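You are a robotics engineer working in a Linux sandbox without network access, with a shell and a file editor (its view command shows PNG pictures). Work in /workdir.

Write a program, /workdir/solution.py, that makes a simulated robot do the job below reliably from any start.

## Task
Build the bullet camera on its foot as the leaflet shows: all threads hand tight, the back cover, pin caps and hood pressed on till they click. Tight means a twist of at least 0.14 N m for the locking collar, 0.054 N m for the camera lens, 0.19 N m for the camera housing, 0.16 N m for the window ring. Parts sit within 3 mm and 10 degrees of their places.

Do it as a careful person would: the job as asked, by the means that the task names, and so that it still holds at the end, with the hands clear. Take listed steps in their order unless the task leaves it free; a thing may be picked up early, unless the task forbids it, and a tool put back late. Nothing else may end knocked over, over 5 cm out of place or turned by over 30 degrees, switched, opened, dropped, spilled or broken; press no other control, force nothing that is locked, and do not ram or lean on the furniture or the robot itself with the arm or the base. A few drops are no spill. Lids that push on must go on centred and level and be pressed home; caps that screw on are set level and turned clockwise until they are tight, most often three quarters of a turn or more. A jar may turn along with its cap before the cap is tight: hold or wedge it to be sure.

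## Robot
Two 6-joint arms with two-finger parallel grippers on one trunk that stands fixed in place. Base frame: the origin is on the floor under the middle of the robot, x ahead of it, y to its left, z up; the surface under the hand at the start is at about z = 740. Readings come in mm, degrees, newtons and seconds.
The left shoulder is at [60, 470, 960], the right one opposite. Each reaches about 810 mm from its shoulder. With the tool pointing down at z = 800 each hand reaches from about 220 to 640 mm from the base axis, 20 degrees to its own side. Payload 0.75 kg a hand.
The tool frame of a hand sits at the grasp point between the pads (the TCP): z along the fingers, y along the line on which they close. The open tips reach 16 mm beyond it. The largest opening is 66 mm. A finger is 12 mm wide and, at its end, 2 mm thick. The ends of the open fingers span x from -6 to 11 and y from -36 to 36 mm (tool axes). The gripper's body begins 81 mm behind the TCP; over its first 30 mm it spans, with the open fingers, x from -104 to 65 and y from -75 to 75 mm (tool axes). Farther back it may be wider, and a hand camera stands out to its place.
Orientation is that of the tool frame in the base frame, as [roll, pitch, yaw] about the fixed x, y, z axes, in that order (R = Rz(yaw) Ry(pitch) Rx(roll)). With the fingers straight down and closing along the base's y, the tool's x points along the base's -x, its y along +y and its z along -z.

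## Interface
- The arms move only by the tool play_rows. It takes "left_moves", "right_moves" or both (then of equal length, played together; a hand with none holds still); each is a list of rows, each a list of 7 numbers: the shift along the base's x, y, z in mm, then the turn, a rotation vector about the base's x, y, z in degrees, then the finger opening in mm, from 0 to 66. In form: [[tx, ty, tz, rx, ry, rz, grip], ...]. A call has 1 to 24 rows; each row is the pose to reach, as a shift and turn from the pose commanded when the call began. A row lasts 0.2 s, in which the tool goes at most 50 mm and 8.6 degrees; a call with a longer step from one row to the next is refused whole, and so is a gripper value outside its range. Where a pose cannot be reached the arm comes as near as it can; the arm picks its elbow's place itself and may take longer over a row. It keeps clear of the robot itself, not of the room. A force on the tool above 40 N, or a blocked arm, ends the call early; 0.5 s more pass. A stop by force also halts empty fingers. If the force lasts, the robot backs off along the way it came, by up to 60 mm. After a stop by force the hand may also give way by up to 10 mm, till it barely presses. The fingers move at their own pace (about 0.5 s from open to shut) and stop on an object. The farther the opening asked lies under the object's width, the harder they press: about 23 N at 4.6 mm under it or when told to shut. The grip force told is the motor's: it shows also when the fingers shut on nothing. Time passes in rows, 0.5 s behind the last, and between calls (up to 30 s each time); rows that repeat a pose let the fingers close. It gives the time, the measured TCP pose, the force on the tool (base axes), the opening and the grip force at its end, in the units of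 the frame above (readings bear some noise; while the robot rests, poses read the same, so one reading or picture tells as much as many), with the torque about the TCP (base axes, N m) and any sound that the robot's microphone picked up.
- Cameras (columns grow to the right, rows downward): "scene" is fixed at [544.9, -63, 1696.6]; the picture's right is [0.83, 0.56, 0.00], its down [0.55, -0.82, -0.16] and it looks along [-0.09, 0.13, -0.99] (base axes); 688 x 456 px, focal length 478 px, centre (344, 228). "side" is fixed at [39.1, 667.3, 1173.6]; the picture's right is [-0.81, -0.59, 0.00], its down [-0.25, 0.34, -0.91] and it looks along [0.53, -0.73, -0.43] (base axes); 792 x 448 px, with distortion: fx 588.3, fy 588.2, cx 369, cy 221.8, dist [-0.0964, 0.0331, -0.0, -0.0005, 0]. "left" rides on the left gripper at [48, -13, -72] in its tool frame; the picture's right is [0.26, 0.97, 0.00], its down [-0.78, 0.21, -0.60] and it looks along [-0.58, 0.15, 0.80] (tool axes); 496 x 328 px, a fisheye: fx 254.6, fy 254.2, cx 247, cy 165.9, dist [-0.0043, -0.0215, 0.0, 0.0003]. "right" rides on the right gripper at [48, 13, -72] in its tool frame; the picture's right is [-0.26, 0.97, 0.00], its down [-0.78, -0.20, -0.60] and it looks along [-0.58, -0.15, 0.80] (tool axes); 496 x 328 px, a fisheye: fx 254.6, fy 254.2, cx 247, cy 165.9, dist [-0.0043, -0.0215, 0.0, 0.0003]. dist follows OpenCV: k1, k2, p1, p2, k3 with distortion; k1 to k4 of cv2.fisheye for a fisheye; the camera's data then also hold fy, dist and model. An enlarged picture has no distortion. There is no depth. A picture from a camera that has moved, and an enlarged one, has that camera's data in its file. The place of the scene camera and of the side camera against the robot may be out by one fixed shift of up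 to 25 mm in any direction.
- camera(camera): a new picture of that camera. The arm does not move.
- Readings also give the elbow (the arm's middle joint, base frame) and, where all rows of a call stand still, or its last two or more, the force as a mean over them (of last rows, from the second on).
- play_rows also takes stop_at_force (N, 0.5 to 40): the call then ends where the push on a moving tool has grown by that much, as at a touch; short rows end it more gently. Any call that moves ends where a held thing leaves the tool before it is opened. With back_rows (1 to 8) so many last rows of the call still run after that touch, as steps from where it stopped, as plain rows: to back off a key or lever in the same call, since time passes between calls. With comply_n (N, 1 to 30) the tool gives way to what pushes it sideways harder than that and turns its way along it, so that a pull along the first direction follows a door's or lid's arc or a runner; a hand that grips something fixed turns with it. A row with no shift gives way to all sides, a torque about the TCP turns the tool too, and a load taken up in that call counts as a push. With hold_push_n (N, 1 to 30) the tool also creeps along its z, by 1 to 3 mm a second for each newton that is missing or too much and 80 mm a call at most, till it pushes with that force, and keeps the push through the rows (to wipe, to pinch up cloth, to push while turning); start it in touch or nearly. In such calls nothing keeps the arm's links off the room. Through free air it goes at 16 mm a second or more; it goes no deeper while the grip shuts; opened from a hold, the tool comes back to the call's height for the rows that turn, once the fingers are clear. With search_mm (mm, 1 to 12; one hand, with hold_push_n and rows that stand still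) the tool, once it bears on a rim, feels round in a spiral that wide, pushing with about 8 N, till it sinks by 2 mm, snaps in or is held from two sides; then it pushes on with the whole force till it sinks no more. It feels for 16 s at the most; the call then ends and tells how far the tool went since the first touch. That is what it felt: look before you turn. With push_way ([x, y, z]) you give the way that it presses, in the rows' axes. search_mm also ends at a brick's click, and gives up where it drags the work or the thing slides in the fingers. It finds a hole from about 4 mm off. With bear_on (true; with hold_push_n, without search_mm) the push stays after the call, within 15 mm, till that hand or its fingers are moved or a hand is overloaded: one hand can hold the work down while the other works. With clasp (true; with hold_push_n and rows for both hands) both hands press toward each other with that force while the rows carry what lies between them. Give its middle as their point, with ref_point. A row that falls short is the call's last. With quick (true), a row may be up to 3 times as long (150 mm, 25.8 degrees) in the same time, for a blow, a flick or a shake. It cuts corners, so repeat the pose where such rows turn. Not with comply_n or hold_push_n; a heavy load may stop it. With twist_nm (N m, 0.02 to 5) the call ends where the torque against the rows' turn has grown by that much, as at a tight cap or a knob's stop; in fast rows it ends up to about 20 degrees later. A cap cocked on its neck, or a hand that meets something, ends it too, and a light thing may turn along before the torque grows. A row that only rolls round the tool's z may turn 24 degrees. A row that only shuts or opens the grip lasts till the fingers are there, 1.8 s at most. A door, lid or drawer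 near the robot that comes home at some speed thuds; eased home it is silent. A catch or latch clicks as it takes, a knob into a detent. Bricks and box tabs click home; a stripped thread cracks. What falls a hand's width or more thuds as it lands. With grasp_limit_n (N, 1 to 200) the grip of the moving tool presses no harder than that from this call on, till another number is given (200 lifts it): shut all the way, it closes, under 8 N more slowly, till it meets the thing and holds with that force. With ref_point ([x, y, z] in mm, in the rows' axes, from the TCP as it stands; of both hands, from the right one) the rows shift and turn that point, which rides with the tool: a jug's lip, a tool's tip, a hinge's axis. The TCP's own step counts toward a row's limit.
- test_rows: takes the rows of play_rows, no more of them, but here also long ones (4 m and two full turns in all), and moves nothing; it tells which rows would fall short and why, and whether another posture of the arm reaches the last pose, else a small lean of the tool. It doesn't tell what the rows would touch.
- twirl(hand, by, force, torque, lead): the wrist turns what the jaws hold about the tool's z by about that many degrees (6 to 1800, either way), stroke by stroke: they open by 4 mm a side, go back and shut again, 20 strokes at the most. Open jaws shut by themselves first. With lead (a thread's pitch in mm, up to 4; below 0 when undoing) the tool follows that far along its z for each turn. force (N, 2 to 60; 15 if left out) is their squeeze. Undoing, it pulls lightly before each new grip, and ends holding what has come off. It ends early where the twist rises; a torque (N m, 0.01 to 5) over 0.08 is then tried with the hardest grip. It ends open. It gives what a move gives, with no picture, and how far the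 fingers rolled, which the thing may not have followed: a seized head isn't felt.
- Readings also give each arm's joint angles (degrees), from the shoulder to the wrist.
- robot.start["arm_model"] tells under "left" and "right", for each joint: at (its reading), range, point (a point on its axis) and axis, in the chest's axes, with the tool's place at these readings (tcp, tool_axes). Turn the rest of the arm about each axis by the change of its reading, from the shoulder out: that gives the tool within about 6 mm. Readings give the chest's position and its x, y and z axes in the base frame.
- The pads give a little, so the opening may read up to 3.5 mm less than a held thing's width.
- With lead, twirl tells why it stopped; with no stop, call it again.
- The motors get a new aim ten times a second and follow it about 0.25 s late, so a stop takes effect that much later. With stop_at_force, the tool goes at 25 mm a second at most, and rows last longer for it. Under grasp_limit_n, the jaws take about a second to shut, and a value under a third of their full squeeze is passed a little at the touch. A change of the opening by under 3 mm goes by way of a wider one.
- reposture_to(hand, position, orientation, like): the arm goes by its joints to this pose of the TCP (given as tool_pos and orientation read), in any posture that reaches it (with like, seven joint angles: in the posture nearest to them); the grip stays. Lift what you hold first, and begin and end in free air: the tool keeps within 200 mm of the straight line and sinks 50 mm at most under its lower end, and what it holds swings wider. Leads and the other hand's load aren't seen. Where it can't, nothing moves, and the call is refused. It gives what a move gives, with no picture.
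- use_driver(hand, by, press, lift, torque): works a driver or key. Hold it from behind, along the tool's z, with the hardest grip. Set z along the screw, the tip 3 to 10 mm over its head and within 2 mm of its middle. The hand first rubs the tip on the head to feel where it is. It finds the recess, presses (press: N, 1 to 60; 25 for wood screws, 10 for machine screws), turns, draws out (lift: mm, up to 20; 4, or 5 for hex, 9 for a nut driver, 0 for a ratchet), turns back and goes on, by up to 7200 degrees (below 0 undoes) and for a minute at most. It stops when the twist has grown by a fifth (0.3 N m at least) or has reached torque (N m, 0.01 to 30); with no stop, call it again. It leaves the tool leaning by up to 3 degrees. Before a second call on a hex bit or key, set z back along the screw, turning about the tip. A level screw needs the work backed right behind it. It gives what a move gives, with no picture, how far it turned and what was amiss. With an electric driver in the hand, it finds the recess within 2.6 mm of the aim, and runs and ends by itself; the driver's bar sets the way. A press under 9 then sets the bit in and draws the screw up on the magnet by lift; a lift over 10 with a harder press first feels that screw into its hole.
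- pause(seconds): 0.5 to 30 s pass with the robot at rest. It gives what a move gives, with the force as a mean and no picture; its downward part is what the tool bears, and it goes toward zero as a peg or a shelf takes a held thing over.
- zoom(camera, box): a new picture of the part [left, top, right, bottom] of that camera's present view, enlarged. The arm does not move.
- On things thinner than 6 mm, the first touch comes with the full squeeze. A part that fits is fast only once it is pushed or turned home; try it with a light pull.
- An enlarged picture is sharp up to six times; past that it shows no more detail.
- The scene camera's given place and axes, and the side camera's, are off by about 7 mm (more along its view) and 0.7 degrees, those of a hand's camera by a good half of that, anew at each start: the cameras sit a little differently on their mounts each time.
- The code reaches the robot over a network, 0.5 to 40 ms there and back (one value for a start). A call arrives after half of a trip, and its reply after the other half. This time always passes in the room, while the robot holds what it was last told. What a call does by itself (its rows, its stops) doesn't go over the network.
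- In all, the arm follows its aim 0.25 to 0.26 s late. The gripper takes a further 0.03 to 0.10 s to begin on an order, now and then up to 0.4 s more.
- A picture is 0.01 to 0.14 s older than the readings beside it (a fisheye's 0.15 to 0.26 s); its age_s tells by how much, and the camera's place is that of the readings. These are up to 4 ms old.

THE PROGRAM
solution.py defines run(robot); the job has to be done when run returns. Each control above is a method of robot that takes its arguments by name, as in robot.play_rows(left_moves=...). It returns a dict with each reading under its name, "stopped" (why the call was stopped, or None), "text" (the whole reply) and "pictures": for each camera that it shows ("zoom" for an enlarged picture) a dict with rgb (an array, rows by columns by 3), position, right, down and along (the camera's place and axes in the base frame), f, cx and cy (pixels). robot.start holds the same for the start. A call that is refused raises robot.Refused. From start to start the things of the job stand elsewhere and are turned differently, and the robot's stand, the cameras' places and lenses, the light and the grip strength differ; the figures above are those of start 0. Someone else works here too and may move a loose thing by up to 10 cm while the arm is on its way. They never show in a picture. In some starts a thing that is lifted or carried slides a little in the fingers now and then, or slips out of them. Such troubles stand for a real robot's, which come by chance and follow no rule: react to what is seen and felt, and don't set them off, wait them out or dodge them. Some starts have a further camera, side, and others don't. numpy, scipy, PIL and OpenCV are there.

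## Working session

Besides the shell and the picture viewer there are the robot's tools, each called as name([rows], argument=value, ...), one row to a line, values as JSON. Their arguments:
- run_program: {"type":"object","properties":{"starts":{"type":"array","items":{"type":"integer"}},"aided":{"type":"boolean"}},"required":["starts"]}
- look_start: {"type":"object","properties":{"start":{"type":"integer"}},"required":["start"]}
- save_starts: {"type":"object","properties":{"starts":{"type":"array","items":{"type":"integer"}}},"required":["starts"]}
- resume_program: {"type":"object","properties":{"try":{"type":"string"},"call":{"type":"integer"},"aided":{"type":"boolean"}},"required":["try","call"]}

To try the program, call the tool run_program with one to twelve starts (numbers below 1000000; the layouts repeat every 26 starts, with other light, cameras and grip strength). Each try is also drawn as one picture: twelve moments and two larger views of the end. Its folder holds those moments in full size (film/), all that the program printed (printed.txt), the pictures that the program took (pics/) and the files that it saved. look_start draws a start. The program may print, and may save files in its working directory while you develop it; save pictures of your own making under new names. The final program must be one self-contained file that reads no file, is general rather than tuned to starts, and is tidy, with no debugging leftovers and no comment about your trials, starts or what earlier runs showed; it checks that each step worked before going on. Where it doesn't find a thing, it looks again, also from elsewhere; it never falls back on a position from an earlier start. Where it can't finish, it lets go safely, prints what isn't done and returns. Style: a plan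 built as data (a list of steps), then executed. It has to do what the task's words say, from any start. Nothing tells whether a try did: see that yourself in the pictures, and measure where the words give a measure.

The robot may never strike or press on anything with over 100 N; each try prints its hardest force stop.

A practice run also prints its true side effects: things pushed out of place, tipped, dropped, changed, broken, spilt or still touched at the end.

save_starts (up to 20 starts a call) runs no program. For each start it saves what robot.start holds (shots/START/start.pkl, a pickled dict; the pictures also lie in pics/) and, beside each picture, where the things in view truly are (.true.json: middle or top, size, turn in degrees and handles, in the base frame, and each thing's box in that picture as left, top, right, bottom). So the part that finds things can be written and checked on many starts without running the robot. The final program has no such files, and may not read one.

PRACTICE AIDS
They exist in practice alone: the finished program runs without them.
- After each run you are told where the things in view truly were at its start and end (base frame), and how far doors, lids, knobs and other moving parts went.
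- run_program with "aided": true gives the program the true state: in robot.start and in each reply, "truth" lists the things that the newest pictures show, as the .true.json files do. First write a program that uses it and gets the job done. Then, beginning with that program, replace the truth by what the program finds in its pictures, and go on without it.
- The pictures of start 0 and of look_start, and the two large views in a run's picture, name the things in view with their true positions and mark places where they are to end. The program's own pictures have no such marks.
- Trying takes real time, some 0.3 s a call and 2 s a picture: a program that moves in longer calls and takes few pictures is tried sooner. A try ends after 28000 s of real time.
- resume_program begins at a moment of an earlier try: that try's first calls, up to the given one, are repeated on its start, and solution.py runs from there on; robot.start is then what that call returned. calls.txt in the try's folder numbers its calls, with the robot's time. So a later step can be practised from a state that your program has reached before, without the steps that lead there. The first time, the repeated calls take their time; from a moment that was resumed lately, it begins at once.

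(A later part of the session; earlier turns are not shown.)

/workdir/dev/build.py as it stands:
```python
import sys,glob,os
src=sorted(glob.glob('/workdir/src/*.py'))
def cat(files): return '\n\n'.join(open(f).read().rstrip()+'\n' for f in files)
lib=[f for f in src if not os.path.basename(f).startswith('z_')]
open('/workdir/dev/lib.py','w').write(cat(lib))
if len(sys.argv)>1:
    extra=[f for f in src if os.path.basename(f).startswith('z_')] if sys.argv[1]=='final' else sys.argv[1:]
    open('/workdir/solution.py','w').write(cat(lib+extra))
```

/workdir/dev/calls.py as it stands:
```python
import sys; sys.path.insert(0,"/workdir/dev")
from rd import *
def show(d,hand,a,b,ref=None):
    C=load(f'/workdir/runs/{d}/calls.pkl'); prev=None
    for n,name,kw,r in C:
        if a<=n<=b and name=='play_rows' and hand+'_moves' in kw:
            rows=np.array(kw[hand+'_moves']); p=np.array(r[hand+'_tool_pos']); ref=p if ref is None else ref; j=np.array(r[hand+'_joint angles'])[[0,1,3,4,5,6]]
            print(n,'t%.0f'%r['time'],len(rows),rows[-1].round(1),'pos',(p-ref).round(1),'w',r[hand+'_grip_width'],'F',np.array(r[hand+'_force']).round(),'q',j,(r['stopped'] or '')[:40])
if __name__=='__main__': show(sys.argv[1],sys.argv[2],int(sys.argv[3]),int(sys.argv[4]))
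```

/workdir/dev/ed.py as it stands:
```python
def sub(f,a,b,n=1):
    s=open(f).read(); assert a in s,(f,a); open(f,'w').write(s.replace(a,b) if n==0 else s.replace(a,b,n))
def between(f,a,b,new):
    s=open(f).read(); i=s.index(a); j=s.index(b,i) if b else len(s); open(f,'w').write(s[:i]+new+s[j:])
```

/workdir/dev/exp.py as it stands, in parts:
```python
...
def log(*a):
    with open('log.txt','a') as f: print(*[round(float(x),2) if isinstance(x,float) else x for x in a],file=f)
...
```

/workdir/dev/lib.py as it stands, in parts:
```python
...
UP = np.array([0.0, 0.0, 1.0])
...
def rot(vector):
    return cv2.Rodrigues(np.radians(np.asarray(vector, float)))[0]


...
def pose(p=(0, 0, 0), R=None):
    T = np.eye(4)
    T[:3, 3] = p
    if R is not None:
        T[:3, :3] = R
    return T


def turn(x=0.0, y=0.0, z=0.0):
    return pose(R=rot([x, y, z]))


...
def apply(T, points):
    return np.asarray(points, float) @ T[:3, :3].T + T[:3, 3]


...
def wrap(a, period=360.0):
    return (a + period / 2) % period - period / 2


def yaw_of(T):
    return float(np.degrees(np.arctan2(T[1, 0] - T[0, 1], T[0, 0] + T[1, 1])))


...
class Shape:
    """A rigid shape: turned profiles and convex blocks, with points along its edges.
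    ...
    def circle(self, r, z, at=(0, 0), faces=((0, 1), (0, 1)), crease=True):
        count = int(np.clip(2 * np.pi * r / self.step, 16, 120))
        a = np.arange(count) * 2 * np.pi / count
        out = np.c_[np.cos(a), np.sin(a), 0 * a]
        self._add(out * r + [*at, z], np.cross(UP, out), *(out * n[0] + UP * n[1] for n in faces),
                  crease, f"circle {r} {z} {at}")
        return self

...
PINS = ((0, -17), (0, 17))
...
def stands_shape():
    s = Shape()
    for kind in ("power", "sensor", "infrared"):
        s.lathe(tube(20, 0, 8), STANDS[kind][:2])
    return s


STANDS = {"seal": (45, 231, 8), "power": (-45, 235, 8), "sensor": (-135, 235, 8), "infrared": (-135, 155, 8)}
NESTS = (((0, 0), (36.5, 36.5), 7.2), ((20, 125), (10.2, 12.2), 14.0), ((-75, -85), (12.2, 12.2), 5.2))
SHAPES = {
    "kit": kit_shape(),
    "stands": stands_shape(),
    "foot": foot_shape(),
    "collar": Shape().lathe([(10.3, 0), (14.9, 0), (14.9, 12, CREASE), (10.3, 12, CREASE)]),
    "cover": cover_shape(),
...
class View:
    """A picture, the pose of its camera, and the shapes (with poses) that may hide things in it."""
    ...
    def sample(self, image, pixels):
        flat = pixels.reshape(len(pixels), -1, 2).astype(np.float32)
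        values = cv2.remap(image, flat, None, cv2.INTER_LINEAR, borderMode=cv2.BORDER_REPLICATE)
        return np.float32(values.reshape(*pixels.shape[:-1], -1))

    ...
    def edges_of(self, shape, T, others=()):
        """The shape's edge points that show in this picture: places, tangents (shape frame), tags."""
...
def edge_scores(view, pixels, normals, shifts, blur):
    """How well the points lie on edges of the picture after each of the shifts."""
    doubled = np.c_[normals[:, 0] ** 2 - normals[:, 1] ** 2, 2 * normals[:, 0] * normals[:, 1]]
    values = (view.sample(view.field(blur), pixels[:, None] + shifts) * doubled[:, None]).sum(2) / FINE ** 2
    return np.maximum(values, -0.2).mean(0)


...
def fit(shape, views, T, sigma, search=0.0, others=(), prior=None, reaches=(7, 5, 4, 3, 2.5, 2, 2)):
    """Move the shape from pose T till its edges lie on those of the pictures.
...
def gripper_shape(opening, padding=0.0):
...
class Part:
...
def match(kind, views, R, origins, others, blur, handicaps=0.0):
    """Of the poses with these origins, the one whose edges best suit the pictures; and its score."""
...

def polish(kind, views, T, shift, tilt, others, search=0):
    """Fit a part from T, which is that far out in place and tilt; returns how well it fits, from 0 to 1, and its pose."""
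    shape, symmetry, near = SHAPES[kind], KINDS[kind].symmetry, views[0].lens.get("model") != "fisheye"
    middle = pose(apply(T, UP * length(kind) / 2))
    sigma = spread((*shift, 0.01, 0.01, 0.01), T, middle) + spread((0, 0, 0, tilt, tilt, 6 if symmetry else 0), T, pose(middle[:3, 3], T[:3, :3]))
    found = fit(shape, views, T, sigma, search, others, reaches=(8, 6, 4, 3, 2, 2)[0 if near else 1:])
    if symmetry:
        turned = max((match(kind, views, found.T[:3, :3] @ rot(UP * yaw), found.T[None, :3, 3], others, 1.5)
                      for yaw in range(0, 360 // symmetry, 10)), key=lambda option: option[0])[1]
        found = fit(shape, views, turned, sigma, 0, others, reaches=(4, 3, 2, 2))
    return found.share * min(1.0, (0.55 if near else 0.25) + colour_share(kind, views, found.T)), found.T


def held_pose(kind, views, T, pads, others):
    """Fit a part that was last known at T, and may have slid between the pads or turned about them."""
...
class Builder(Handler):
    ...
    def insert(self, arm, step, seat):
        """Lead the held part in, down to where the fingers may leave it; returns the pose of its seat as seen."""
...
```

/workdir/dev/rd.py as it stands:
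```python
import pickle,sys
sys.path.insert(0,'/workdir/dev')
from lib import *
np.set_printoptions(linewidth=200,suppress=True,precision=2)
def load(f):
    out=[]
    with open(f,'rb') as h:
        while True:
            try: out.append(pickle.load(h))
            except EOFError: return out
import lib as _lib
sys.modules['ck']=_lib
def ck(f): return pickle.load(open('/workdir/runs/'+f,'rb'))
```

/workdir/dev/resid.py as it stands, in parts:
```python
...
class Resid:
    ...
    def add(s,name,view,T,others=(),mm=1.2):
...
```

View /tmp/a.png

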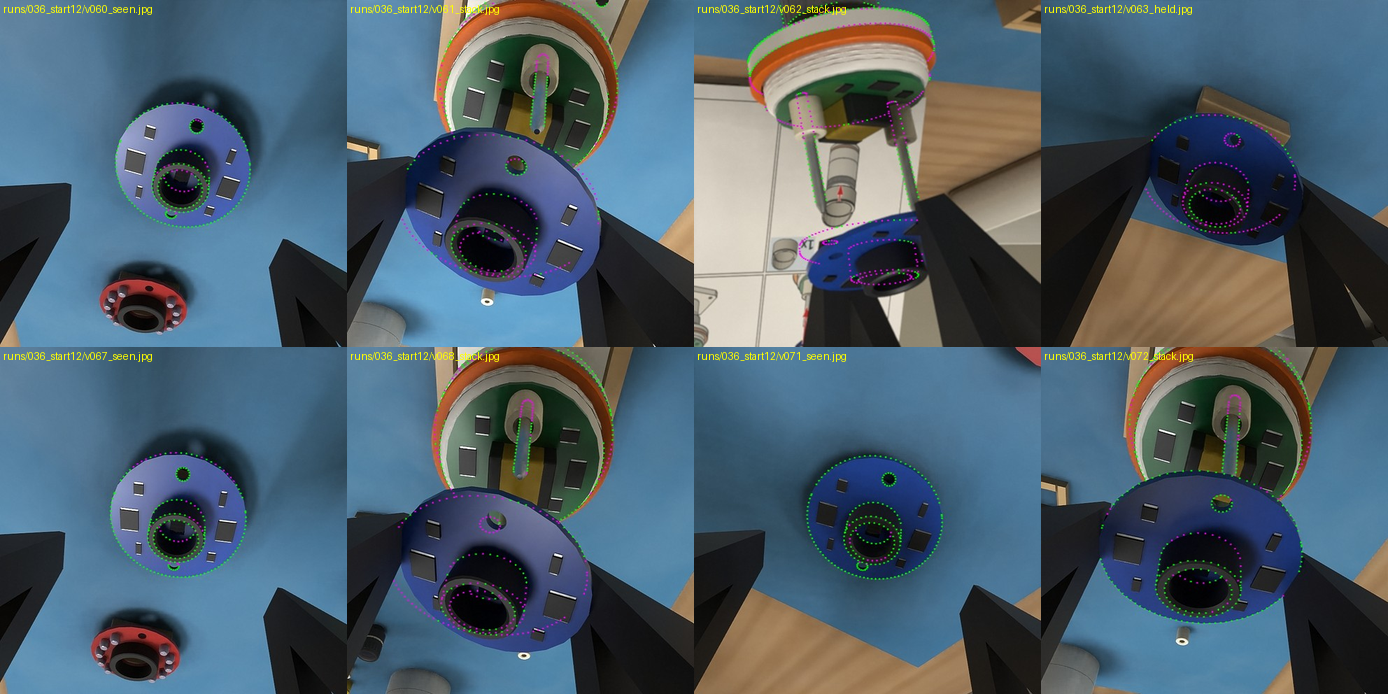

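```bash
cd /workdir && python - <<'E'
import sys,re,glob; sys.path.insert(0,'dev')
from calls import *
for d in sorted(glob.glob('runs/036_start*')):
    C=load(d+'/calls.pkl'); out=[]
    for i,(n,name,kw,r) in enumerate(C):
        if kw.get('grasp_limit_n')==200:
            h='left' if 'left_moves' in kw else 'right'
            if 36<r[h+'_grip_width']<45:
                p=C[i-1][3]; nx=C[i+1][3]
                if h+'_tool_pos' not in p: p=[c[3] for c in C[:i] if h+'_tool_pos' in c[3]][-1]
                out.append('%.1f/%.0fN dz%.1f z%.1f t%.0f y%.0f'%(r[h+'_grip_width'],r[h+'_gripper_force'],r[h+'_tool_pos'][2]-p[h+'_tool_pos'][2],r[h+'_tool_pos'][2],r[h+'_orientation'][1],r[h+'_orientation'][2]))
    print(d[-7:],' | '.join(out))
E
for s in 0 2 5 8 9 12 16 21; do echo $s $(awk '/^closed 4[0-4]/{f=1} f&&/^held/{print $3,$4,$NF,"|"; f=0}' runs/036_start$s/log.txt); done; python - <<'E'
import cv2,glob
from PIL import Image
E
```

```text
_start0 43.3/23N dz0.8 z773.2 t31 y-67 | 43.3/23N dz0.1 z774.8 t32 y104 | 43.3/23N dz0.0 z774.8 t32 y104
start12 43.2/33N dz-0.1 z771.0 t15 y-68 | 40.8/33N dz0.4 z772.2 t16 y93 | 40.8/33N dz-0.1 z772.6 t16 y93 | 43.2/33N dz-0.1 z771.8 t16 y-67 | 42.4/33N dz0.5 z772.6 t16 y92 | 43.2/33N dz-0.7 z771.9 t16 y94
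start16 43.5/21N dz0.2 z772.6 t31 y106 | 43.5/21N dz-0.1 z772.9 t31 y96 | 43.5/20N dz-0.6 z770.7 t30 y-84
_start2 43.2/30N dz-0.4 z769.3 t24 y-68 | 42.8/30N dz-0.4 z772.9 t32 y103 | 43.2/30N dz0.2 z774.1 t32 y104
start21 43.0/33N dz0.5 z769.8 t28 y106 | 43.2/33N dz-0.1 z770.4 t35 y95 | 43.0/32N dz0.0 z770.7 t34 y95
_start5 43.4/24N dz-0.2 z767.3 t29 y109 | 43.4/24N dz-0.5 z771.2 t31 y-78 | 43.4/24N dz-0.2 z767.5 t29 y99
_start8 43.2/32N dz-0.2 z776.4 t43 y109 | 43.2/32N dz-0.2 z776.4 t42 y101 | 43.5/32N dz0.0 z769.5 t36 y-117
_start9 43.2/33N dz-0.3 z767.2 t22 y-68 | 43.2/34N dz-0.2 z773.4 t31 y104 | 43.2/33N dz-0.4 z773.8 t36 y93
0 power 0.86/294 t3 | sensor 0.41/306 t3 | infrared 0.56/323 t3 |
2 power 0.72/302 t2 | sensor 0.41/306 t6 | infrared 0.71/318 t2 |
5 power 0.79/298 t4 | sensor 0.57/301 t3 | infrared 0.58/321 t2 |
8 power 0.70/301 t2 | sensor 0.71/294 t3 | infrared 0.52/284 t3 |
9 power 0.81/296 t1 | sensor 0.85/298 t1 | infrared 0.64/321 t3 |
12 power 0.77/323 t0 | sensor 0.27/329 t13 | sensor 0.24/356 t14 | sensor 0.76/323 t2 | infrared 0.27/349 t8 | infrared 0.62/351 t3 |
16 power 0.80/302 t3 | sensor 0.80/303 t2 | infrared 0.65/317 t2 |
21 power 0.40/293 t5 | sensor 0.69/295 t4 | infrared 0.58/315 t4 |
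```

```bash
cd /workdir && cat src/d_vision.py | sed -n '/^class View/,$p'; sed -n '/^def find_parts/,$p' src/j_seeing.py; cat runs/036_start*/log.txt | awk '/^plan/{k=$2} /^closed/{a[k]=a[k]" "$2} END{for(k in a) print k,a[k]}' | cut -c1-200
```

```text
class View:
    """A picture, the pose of its camera, and the shapes (with poses) that may hide things in it."""

    def __init__(self, picture, T, screens=()):
        self.lens = {k: v for k, v in picture.items() if k != "rgb"}
        self.rgb = picture["rgb"]
        self.T = T
        self.screens = list(screens)
        self.slop = 0.001, 0.001            # how far the camera may be off, across and along the line of sight
        self.image = np.int16(cv2.GaussianBlur(np.sqrt(self.rgb.astype(np.float32) + 20) * 20, (0, 0), 0.7) * FINE)
        self.fields = {}

    def colours(self):
        return colour_map(self.rgb)

    def pixels(self, points):
        return project(self.lens, apply(inv(self.T), points))

    def within(self, pixels, margin=3):
        size = np.array(self.rgb.shape[1::-1])
        lit = norm(pixels - size / 2, axis=-1) < 0.53 * size[0] if self.lens.get("model") == "fisheye" else True
        return lit & ((pixels > margin) & (pixels < size - 1 - margin)).all(-1)

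    def shows(self, points):
        """Which of the points lie in the picture with no screen before them."""
        shown = self.within(self.pixels(points))
        for screen, at in self.screens:
            shown[shown] = ~screen.hides(apply(inv(at), points[shown]), apply(inv(at), self.T[:3, 3]))
        return shown

    def scale(self, point):
        """Pixels to a mm at that point."""
        return self.lens["f"] / norm(point - self.T[:3, 3])

    def sample(self, image, pixels):
        flat = pixels.reshape(len(pixels), -1, 2).astype(np.float32)
        values = cv2.remap(image, flat, None, cv2.INTER_LINEAR, borderMode=cv2.BORDER_REPLICATE)
        return np.float32(values.reshape(*pixels.shape[:-1], -1))

    def field(self, blur):
        """Edge strength by direction (as a doubled angle), spread over about blur pixels."""
        if blur not in self.fields:
            image = cv2.GaussianBlur(np.float32(self.image) / FINE, (0, 0), 0.5 * blur)
            gx, gy = (cv2.Scharr(image, -1, *d) * (np.hypot(0.5 * blur, 1.0) / 12.8) for d in ((1, 0), (0, 1)))
            xx, yy, xy = (gx * gx).sum(2), (gy * gy).sum(2), (gx * gy).sum(2)
            total = xx + yy
            peak = cv2.dilate(total, np.ones((2 * int(1.5 * blur) + 1,) * 2, np.uint8))
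            self.fields[blur] = np.int16(FINE ** 2 * np.dstack([xx - yy, 2 * xy]) / (np.sqrt(total * peak) + 14 ** 2)[..., None])
        return self.fields[blur]

    def edges_of(self, shape, T, others=()):
        """The shape's edge points that show in this picture: places, tangents (shape frame), tags."""
        eye = apply(inv(T), self.T[:3, 3])
        points, tangents, out, tags = shape.outline(eye)
        keep = np.flatnonzero(self.within(self.pixels(apply(T, points))))
        for screen, at in [(shape, T), *others, *self.screens]:
            if len(keep):
                loose = points[keep] + 0.1 * out[keep] + 0.3 * unit(eye - points[keep])
                keep = keep[~screen.hides(apply(inv(at) @ T, loose), apply(inv(at), self.T[:3, 3]))]
        return points[keep], tangents[keep], tags[keep]

    def normals(self, points, tangents):
        pixels = self.pixels(points)
        along = unit(self.pixels(points + 0.05 * tangents) - pixels)
        return pixels, along[:, ::-1] * (1, -1)

    def offsets(self, pixels, normals, reach):
        """How far along its normal each point has an edge of the picture, and how clear that is."""
        steps = np.arange(-int(reach) - 2, int(reach) + 3, dtype=float)
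        sideways = normals[:, ::-1] * (1, -1)
        grid = pixels[:, None] + steps[:, None] * normals[:, None]
        rows = [self.sample(self.image, grid + k * sideways[:, None]) / FINE for k in (-1.5, 0, 1.5)]
        profile = sum(rows) / 3
        across = norm(profile[:, 2:] - profile[:, :-2], axis=2)
        lengthwise = norm(rows[2] - rows[0], axis=2)[:, 2:-2] / 1.5
        left, mid, right = across[:, :-2], across[:, 1:-1], across[:, 2:]
        strength = np.maximum(mid - 1.2 * lengthwise, 0) * (mid >= left) * (mid > right)
        clear = strength / (strength + 14) * (strength > 4)
        best = (clear * np.exp(-1.5 * (steps[2:-2] / reach) ** 2)).argmax(1)
        pick = np.arange(len(pixels)), best
        fine = 0.5 * (left - right)[pick] / np.minimum((left - 2 * mid + right)[pick], -1e-6)
        return steps[2:-2][best] + np.clip(fine, -0.5, 0.5), clear[pick]


@dataclass
class Fit:
    T: np.ndarray
    share: float = 0.0                      # of the visible edge points, how many lie on edges
    count: int = 0
    weight: np.ndarray = None               # information that the pictures give on a nudge of T
    shifts: np.ndarray = None               # how far the shape seems off T in each picture


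def edge_scores(view, pixels, normals, shifts, blur):
    """How well the points lie on edges of the picture after each of the shifts."""
    doubled = np.c_[normals[:, 0] ** 2 - normals[:, 1] ** 2, 2 * normals[:, 0] * normals[:, 1]]
    values = (view.sample(view.field(blur), pixels[:, None] + shifts) * doubled[:, None]).sum(2) / FINE ** 2
    return np.maximum(values, -0.2).mean(0)


def best_shift(view, pixels, normals, reach):
    """The shift in the picture, of reach pixels at most, that lays the points best on edges."""
    blur = 1.5 if reach < 20 else 2.5 if reach < 45 else 4.0
    stride = max(1, len(pixels) // 160)
    pixels, normals = pixels[::stride], normals[::stride]
    ticks = np.arange(-(reach // blur), reach // blur + 1) * blur
    shifts = np.stack(np.meshgrid(ticks, ticks), -1).reshape(-1, 2)
    shifts = shifts[norm(shifts, axis=1) <= reach + 0.1]
    scores = edge_scores(view, pixels, normals, shifts, blur) - 0.04 * (norm(shifts, axis=1) / max(reach, 1)) ** 2
    return shifts[scores.argmax()], scores.max()


def edge_equations(view, T, points, tangents, reach, search):
    """What one picture says of a nudge of T: normal equations, and how many points lie on edges."""
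    points = apply(T, points)
    pixels, normals = view.normals(points, tangents @ T[:3, :3].T)
    if reach is None:
        shift, _ = best_shift(view, pixels, normals, min(90, search * view.scale(points.mean(0))))
        offsets, trust, good = normals @ shift, np.full(len(points), 0.3), 0
    else:
        offsets, clear = view.offsets(pixels, normals, reach)
        trust = clear / (1 + (offsets / (0.35 * reach)) ** 2) ** 2 / (0.5 * reach) ** 2
        good = ((clear > 0) & (np.abs(offsets) < 1.3)).sum()
    slope = ((view.pixels(points + 0.01 * np.eye(3)[:, None]) - pixels) * normals).sum(2).T * 100
    J = np.c_[slope, np.radians(np.cross(points - T[:3, 3], slope))]
    trust = trust * min(1.0, 150 / len(points)) * 2
    return J.T @ (J * trust[:, None]), J.T @ (offsets * trust), good


def fit(shape, views, T, sigma, search=0.0, others=(), prior=None, reaches=(7, 5, 4, 3, 2.5, 2, 2)):
    """Move the shape from pose T till its edges lie on those of the pictures.

    sigma (spreads or a covariance) tells how sure the prior pose (T unless given) is along and about
    the outer axes; search is how far, in mm, the shape may lie from T across the line of sight.
    """
    prior = T if prior is None else prior
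    stiff = np.linalg.inv(sigma if np.ndim(sigma) == 2 else np.diag(np.square(sigma)))
    shifts = np.zeros((len(views), 3))
    for i, reach in enumerate((None,) * (search > 0) + tuple(reaches)):
        if i < 2 or i % 3 == 0:
            edges = [view.edges_of(shape, pose(shift) @ T, others)[:2] for view, shift in zip(views, shifts)]
        weight, pull, good, count, kept = np.zeros((6, 6)), np.zeros(6), 0, 0, []
        for view, shift, (points, tangents) in zip(views, shifts, edges):
            if len(points) >= 6:
                W, p, hits = edge_equations(view, pose(shift) @ T, points, tangents, reach, search)
                along = np.outer(*[unit(T[:3, 3] - view.T[:3, 3])] * 2)
                firm = (np.eye(3) - along) / view.slop[0] ** 2 + along / view.slop[1] ** 2
                give, rest = np.linalg.inv(W[:3, :3] + firm), p[:3] - firm @ shift
                weight += W - W[:, :3] @ give @ W[:3]
                pull += p - W[:, :3] @ give @ rest
                good, count = good + hits, count + len(points)
                kept.append((shift, give, rest, W[:3]))
        step = np.linalg.solve(weight + stiff, pull + stiff @ gap(T, prior))
        for shift, give, rest, W in kept:
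            shift += give @ (rest - W @ step)
        T = nudged(T, step)
    return Fit(T, good / max(count, 1), count, weight, shifts)
def find_parts(views, parts, kinds, mistaken):
    """Look for one more part for each of the kinds listed; returns those that were found, and the clutter."""
    shares = [colour_shares(views, height) for height in (5, 15, 32)]
    kinds, found = list(kinds), []
    for small, thorough in itertools.product((False, True), repeat=2):
        for kind in KINDS:
            if kind in kinds and small == (KINDS[kind].width < 20):
                known = parts + found
                clutter = np.uint8(find_clutter(shares[0], known, 60 if small else 120))
                taken = FIXTURES | footprints(known, 4) | (cv2.dilate(clutter, disc(6)) > 0)
                places = seeds(kind, shares, taken)[:(4 if thorough else 8) + 4 * kinds.count(kind)]
                turns = postures(kind)[:None if thorough else 1]
                reach = 4 + 0.35 * KINDS[kind].width
                results = [examine(kind, views, place, reach, turns, known) for place in places]
                for quality, T in sorted(results, key=lambda result: -result[0]):
                    part = Part(kind, T, quality=quality)
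                    apart = all(cdist(part.points[::9], p.points[::9]).min() > 0.5 and norm(p.middle - part.middle) > 8 for p in parts + found)
                    apart &= all(p.kind != kind or norm((p.middle - part.middle)[:2]) > 10 for p in mistaken)
                    if kind in kinds and quality > (0.35 if thorough else 0.7) and apart:
                        kinds.remove(kind)
                        found.append(part)
    return found, GRID[find_clutter(shares[0], parts + found, 60)]
window  54.3 54.0 54.5 54.4 54.4 54.3 54.0 54.1
infrared  43.3 42.4 43.2 43.5 43.2 43.0 43.4 43.5 43.2
spacer  7.7 8.1 7.7 7.7 8.1 7.6 8.0 7.6 7.6 8.0 8.1 7.8 7.8 7.8 7.6 7.6 7.6 7.9 7.6 7.9 7.6 7.8 8.1 7.8 7.8 7.8 7.5 8.0 7.8 8.0 7.8 7.6 7.6 8.1 7.8
cap  7.9 7.9 7.7 7.9 7.6 7.6 7.2 7.6 7.8 7.8 7.6 7.9 7.8 7.6 7.8 7.8 7.8 7.8 7.5 7.6 7.8
power  43.3 43.2 43.5 43.2 43.0 43.4 43.2 43.2
lens  14.5 14.4 14.5 14.8 14.5 14.5 14.6 14.5 14.5
sensor  43.3 40.8 40.8 43.2 43.5 42.8 43.2 43.4 43.2 43.2
hood  60.9 60.9 60.8 60.6 60.9 60.8 60.8 60.8 60.8 60.5
seal  54.6 54.4 54.8 54.4 54.4 54.6 54.5 54.5
cover  47.5 47.2 47.6 47.5 47.1 47.6 47.5 47.4
housing  55.2 54.8 55.2 54.8 55.1 54.8 55.2 54.8 54.7
collar  28.4 28.0 29.0 28.8 28.6 28.6 28.2 28.8
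```

```bash
cd /workdir && sed -n 1,200p src/b_shapes.py | grep -n "tag\|def \|class " ; python - <<'E'
import sys; sys.path.insert(0,'dev')
from ed import *
sub('src/c_parts.py','''STANDS = {"seal"''','''HOLES = Shape(0.5).circle(1.95, 1.6, PINS[0]).circle(1.95, 1.6, PINS[1])
BOARDS = ("power", "sensor", "infrared")
STANDS = {"seal"''')
sub('src/c_parts.py','''for kind in ("power", "sensor", "infrared"):''','''for kind in BOARDS:''')
between('src/j_seeing.py','''    if symmetry:
        turned = max(''','''    return found.share * min(1.0''','''    if symmetry:
        if kind in BOARDS:
            yaw = max(range(-90, 90, 3), key=lambda yaw: hole_score(kind, views, found.T @ turn(z=yaw)) - 0.2 * (abs(yaw) > 4)) if near else 0
        else:
            yaw = max(range(0, 360 // symmetry, 10),
                      key=lambda yaw: match(kind, views, found.T[:3, :3] @ rot(UP * yaw), found.T[None, :3, 3], others, 1.5)[0])
        found = fit(shape, views, found.T @ turn(z=yaw), sigma, 0, others, reaches=(4, 3, 2, 2))
''')
sub('src/j_seeing.py','''def polish(''','''def hole_score(kind, views, T):
    """How well the holes of a board at T lie on edges of the pictures."""
    total = 0.0
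    for view in views:
        points, tangents, _ = view.edges_of(HOLES, T, [(SHAPES[kind], T)])
        if len(points):
            pixels, normals = view.normals(apply(T, points), tangents @ T[:3, :3].T)
            total += edge_scores(view, pixels, normals, np.zeros((1, 2)), 3)[0] * len(points) / 40
    return total / len(views)


def polish(''')
E
python dev/build.py; cat > dev/vw.py <<'E'
import sys; sys.path.insert(0,'/workdir/dev')
from rd import *
import lib
lib.dbg=lambda *a:None
def views(d):
    out={}
    for n,name,lens,T,q,w,screens,parts in load(f'/workdir/runs/{d}/views.pkl'):
        out[n]=(name,lens,T,q,w,screens,parts)
    return out
def mk(v):
    name,lens,T,q,w,screens,parts=v
    pic=dict(lens,rgb=cv2.imdecode(lens['rgb'],1)); V=View(pic,T,[(gripper_shape(round(w),0.6),screens[0])] if screens else []); V.q=q
    return V,[Part(*p) for p in parts]
E
python - <<'E'
import sys,glob,re,time; sys.path.insert(0,'/workdir/dev')
from vw import *
for d in sorted(glob.glob('/workdir/runs/036_start*')):
    VS=views(d.split('/')[-1]); out=[]
    for l in open(d+'/log.txt'):
        m=re.match(r'seen v(\d+) (power|sensor|infrared) .* at \[(.*?)\].* y(-?\d+) t',l)
        if m:
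            V,parts=mk(VS[int(m[1])]); p=np.array(m[3].split(),float); y=int(m[4]); r=[]
            for dy in (0,25,-47,80):
                q,T=polish(m[2],[V],pose(p+(.5,-.7,0))@turn(z=y+dy),(3,3,.7),.5,[],4); r.append('%.0f'%wrap(yaw_of(T)-y,180))
            out.append(m[2][0]+':'+','.join(r))
    print(d[-7:],' '.join(out))
E
```

```text
3:class Shape:
7:    whether it shows as a crease (and not only as an outline), and a tag.
10:    def __init__(self, step=1.5):
13:        self.walls = []                     # x, y, r, z0, z1, tag
17:        self.tags = []
19:    def _tag(self, name):
20:        self.tags.append(name)
21:        return len(self.tags) - 1
23:    def _add(self, points, tangent, face_a, face_b, crease, name):
25:        marks = np.tile([crease, self._tag(name)], (len(points), 1))
28:    def circle(self, r, z, at=(0, 0), faces=((0, 1), (0, 1)), crease=True):
36:    def ring(self, r, *heights):
42:    def line(self, a, b, faces=(UP, UP), crease=True):
49:    def lathe(self, profile, at=(0, 0)):
67:                self.walls.append((*at, r, z, z1, self._tag(f"wall {r} {z} {at}")))
70:    def block(self, corners):
76:    def box(self, x, y, z, crease=True, edges=True):
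86:    def include(self, other, T):
88:        first = len(self.tags)
89:        self.tags += other.tags
96:        for x, y, r, z0, z1, tag in other.walls:
98:            self.walls.append((x, y, r, z0 + z, z1 + z, tag + first))
102:    def surface(self, step, blocks=slice(None)):
116:    def outline(self, eye):
117:        """The edge points that face the eye: places, tangents, outward directions and tags."""
124:        for x, y, r, z0, z1, tag in self.walls:
132:                row[:] = (x + r * np.cos(a), y + r * np.sin(a), 0, 0, 0, 1, np.cos(a), np.sin(a), 0, tag)
138:    def hides(self, points, eye):
_start0 p:0,0,-49,0 p:0,-48,-50,81 s:-0,-0,-0,-0 i:0,-57,-44,-57
start12 p:0,0,-51,82 p:-0,0,-49,-0 s:0,50,0,50 s:-0,-0,-0,-0 s:0,0,0,0 s:-1,-0,49,49 s:-0,-0,-0,-0 s:-0,-1,-1,-1 s:-0,-0,-0,49 s:0,0,50,50 i:0,0,-0,0 i:-0,-0,-0,-0 i:-0,0,-0,-0
start16 p:0,0,-50,0 p:0,0,-49,0 p:0,0,0,0 s:-0,-0,-47,-0 i:1,-56,-43,81 i:0,0,0,0
_start2 p:0,-50,-50,82 p:0,-49,-49,0 p:0,-50,-50,82 p:0,0,-49,0 p:0,-50,-50,82 p:0,0,-49,0 p:0,-50,-50,82 p:0,0,-49,0 s:-0,-0,-0,-0 s:-0,-0,-0,-0 s:-0,-0,-0,-0 s:-0,-0,-0,50 s:-0,-0,-0,-0 i:1,-57,-44,-57
start21 p:0,0,-49,81 s:0,0,0,0 i:-0,-60,-44,-60
_start5 p:0,0,-49,0 s:-0,-0,-0,-0 s:-0,-0,-0,-0 s:0,0,0,0 s:-0,-0,-47,-0 s:-0,-0,-0,-0 i:0,-57,-57,-58 i:-0,-0,-0,-0 i:0,0,-44,-57
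_start8 p:0,0,0,0 s:0,0,0,0 i:0,0,0,0
_start9 p:0,-50,-50,81 p:-0,-0,-49,81 s:-0,-0,-0,-0 s:-0,-0,-0,50 s:-0,0,-0,-0 i:-0,82,-45,82 i:-0,-0,-0,-0 i:1,82,-44,82 i:-0,-0,-0,76 i:-0,1,1,-1 i:-1,-1,-0,0 i:-0,-0,-0,-0 i:-0,82,-44,83 i:0,0,-0,-0 i:-0,82,-43,83
```

```bash
cd /workdir && python - <<'E'
import sys,glob,re,time; sys.path.insert(0,'/workdir/dev')
from vw import *
ims=[]
for d in ['036_start2','036_start9','036_start12','036_start0']:
    VS=views(d); seen=set()
    for l in open('runs/'+d+'/log.txt'):
        m=re.match(r'seen v(\d+) (power|sensor|infrared) .* at \[(.*?)\].* y(-?\d+) t',l)
        if m and m[2] not in seen:
            seen.add(m[2]); V,parts=mk(VS[int(m[1])]); p=np.array(m[3].split(),float); y=int(m[4])
            q,T=polish(m[2],[V],pose(p)@turn(z=y),(3,3,.7),.5,[],4)
            g=np.stack(np.meshgrid(np.arange(-25,25,.16),np.arange(25,-25,-.16)),-1); P=apply(T,np.c_[g.reshape(-1,2),np.full(g.size//2,1.6)])
            im=V.sample(V.rgb,V.pixels(P).reshape(*g.shape)).astype(np.uint8); ims.append(im)
            s=[hole_score(m[2],[V],T@turn(z=a)) for a in range(-90,90,3)]
            print(d,m[2],'%.2f'%s[30],'best other %.2f'%max(s[:27]+s[34:]))
cv2.imwrite('/tmp/a.png',np.vstack([np.hstack(ims[i::3]) for i in range(3)])[...,::-1])
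E
```

```text
036_start2 power 0.64 best other 0.29
036_start2 sensor 0.68 best other 0.34
036_start2 infrared 0.52 best other 0.38
036_start9 power 0.65 best other 0.30
036_start9 sensor 0.59 best other 0.33
036_start9 infrared 0.53 best other 0.29
036_start12 power 0.76 best other 0.29
036_start12 sensor 0.75 best other 0.47
036_start12 infrared 0.70 best other 0.31
036_start0 power 0.61 best other 0.31
036_start0 sensor 0.55 best other 0.38
036_start0 infrared 0.53 best other 0.33
```

```bash
cd /workdir && python - <<'E'
import sys; sys.path.insert(0,'dev')
from ed import *
sub('src/j_seeing.py','''edge_scores(view, pixels, normals, np.zeros((1, 2)), 3)[0] * len''','''edge_scores(view, pixels, normals, np.mgrid[-2:3:2, -2:3:2].reshape(2, -1).T, 3).max() * len''')
sub('src/j_seeing.py','''- 0.2 * (abs(yaw) > 4)''','''- 0.08 * (abs(yaw) > 4)''')
E
python dev/build.py; cat > dev/yawt.py <<'E'
import sys,glob,re,time; sys.path.insert(0,'/workdir/dev')
from vw import *
for d in sorted(glob.glob('/workdir/runs/036_start*')):
    VS=views(d.split('/')[-1]); out=[]
    for l in open(d+'/log.txt'):
        m=re.match(r'seen v(\d+) (power|sensor|infrared) .* at \[(.*?)\].* y(-?\d+) t',l)
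        if m:
            V,parts=mk(VS[int(m[1])]); p=np.array(m[3].split(),float); y=int(m[4]); r=[]
            for dy in (0,25,-47,80):
                q,T=polish(m[2],[V],pose(p+(.5,-.7,0))@turn(z=y+dy),(3,3,.7),.5,[],4); e=wrap(yaw_of(T)-y,180); r.append('.' if abs(e)<2 else '(%.0f)'%e)
            out.append(m[2][0]+':'+''.join(r))
    print(d[-7:],' '.join(out))
E
python dev/yawt.py
```

```text
_start0 p:.... p:(-50)(-48)(-50)(-49) s:.... i:..(-58)(-58)
start12 p:.... p:.... s:.(50).. s:...(50) s:.... s:..(49)(49) s:.... s:.... s:.... s:..(50)(50) i:.... i:.... i:..(-45).
start16 p:..(-48). p:..(-49). p:.... s:.... i:.(-58)(-57). i:....
_start2 p:.... p:.(-49)(-49). p:.... p:.(-49)(-49). p:.... p:..(-49). p:.... p:..(-49). s:.... s:.(50).(50) s:.... s:.(49).(50) s:.... i:.(-58)(-57)(-57)
start21 p:.... s:.... i:.(-60)(-60)(-60)
_start5 p:..(2). s:.... s:.... s:.... s:.... s:...(50) i:.(-58)(-58). i:.... i:.(-59)(-58).
_start8 p:.(-49)(-52). s:.... i:....
_start9 p:.... p:..(-49). s:.... s:.(50).(50) s:.... i:..(83)(82) i:.... i:...(83) i:.... i:.... i:.... i:.... i:.... i:.... i:..(83).
```

View /tmp/a.png

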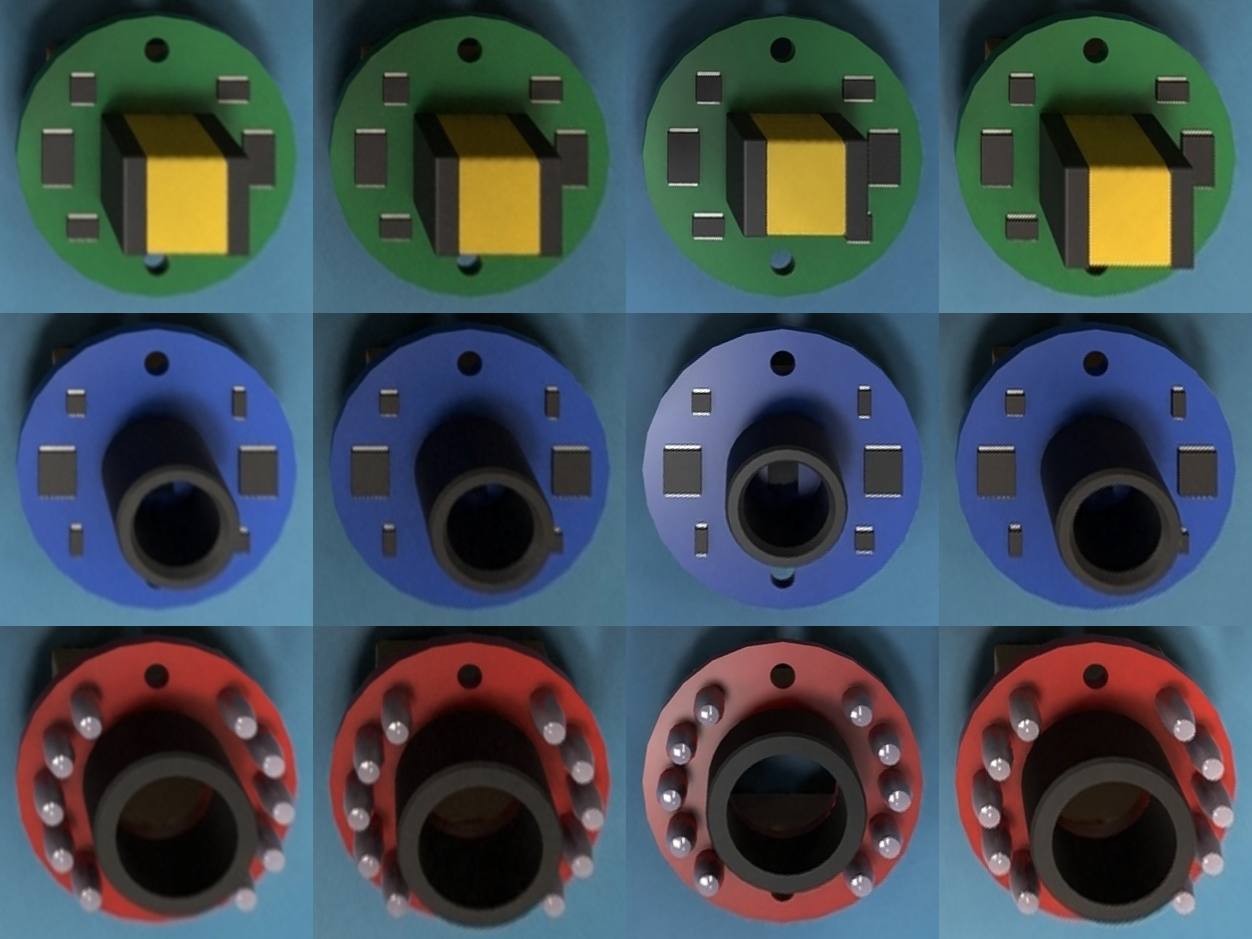

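```bash
cd /workdir && python - <<'E'
import sys; sys.path.insert(0,'dev')
from ed import *
between('src/j_seeing.py','def hole_score','def polish(','''def hole_turn(kind, view, T):
    """How far a board at T has to be turned to put its holes where the picture has them, with nothing beside them."""
    yaws, scores = np.arange(-90, 90, 3), []
    for P in (T @ turn(z=yaw) for yaw in yaws):
        points, tangents, _ = view.edges_of(HOLES, P, [(SHAPES[kind], P)])
        pixels, normals = view.normals(apply(P, points), tangents @ P[:3, :3].T)
        scores.append(len(points) and edge_scores(view, pixels, normals, np.mgrid[-1:2, -1:2].reshape(2, -1).T, 3).max())
    beside = np.max([np.roll(scores, i) for i in (-8, -7, -6, 6, 7, 8)], 0)
    return yaws[np.argmax(scores - 0.7 * beside - 0.08 * (np.abs(yaws) > 4))]


''')
between('src/j_seeing.py','            yaw = max(range(-90','        else:\n            yaw = max(range(0','''            yaw = hole_turn(kind, views[0], found.T) if near else 0
''')
E
python dev/build.py; python dev/yawt.py
```

```text
_start0 p:.... p:.(-48)(-50)(-49) s:.... i:....
start12 p:.... p:.... s:.... s:.... s:.... s:..(49)(49) s:.... s:.... s:.... s:..(50)(50) i:.... i:.... i:....
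start16 p:..(-50). p:.... p:.... s:.... i:.... i:....
_start2 p:.... p:.... p:.... p:..(-49). p:.... p:.... p:.... p:..(-49). s:.... s:.... s:.... s:.... s:.... i:....
start21 p:.... s:.... i:....
_start5 p:..(2). s:.... s:.... s:.... s:.... s:.... i:.... i:.... i:....
_start8 p:.... s:.... i:....
_start9 p:.... p:..(-49). s:.... s:.... s:.... i:.... i:.... i:.... i:.... i:.... i:.... i:.... i:.... i:.... i:....
```

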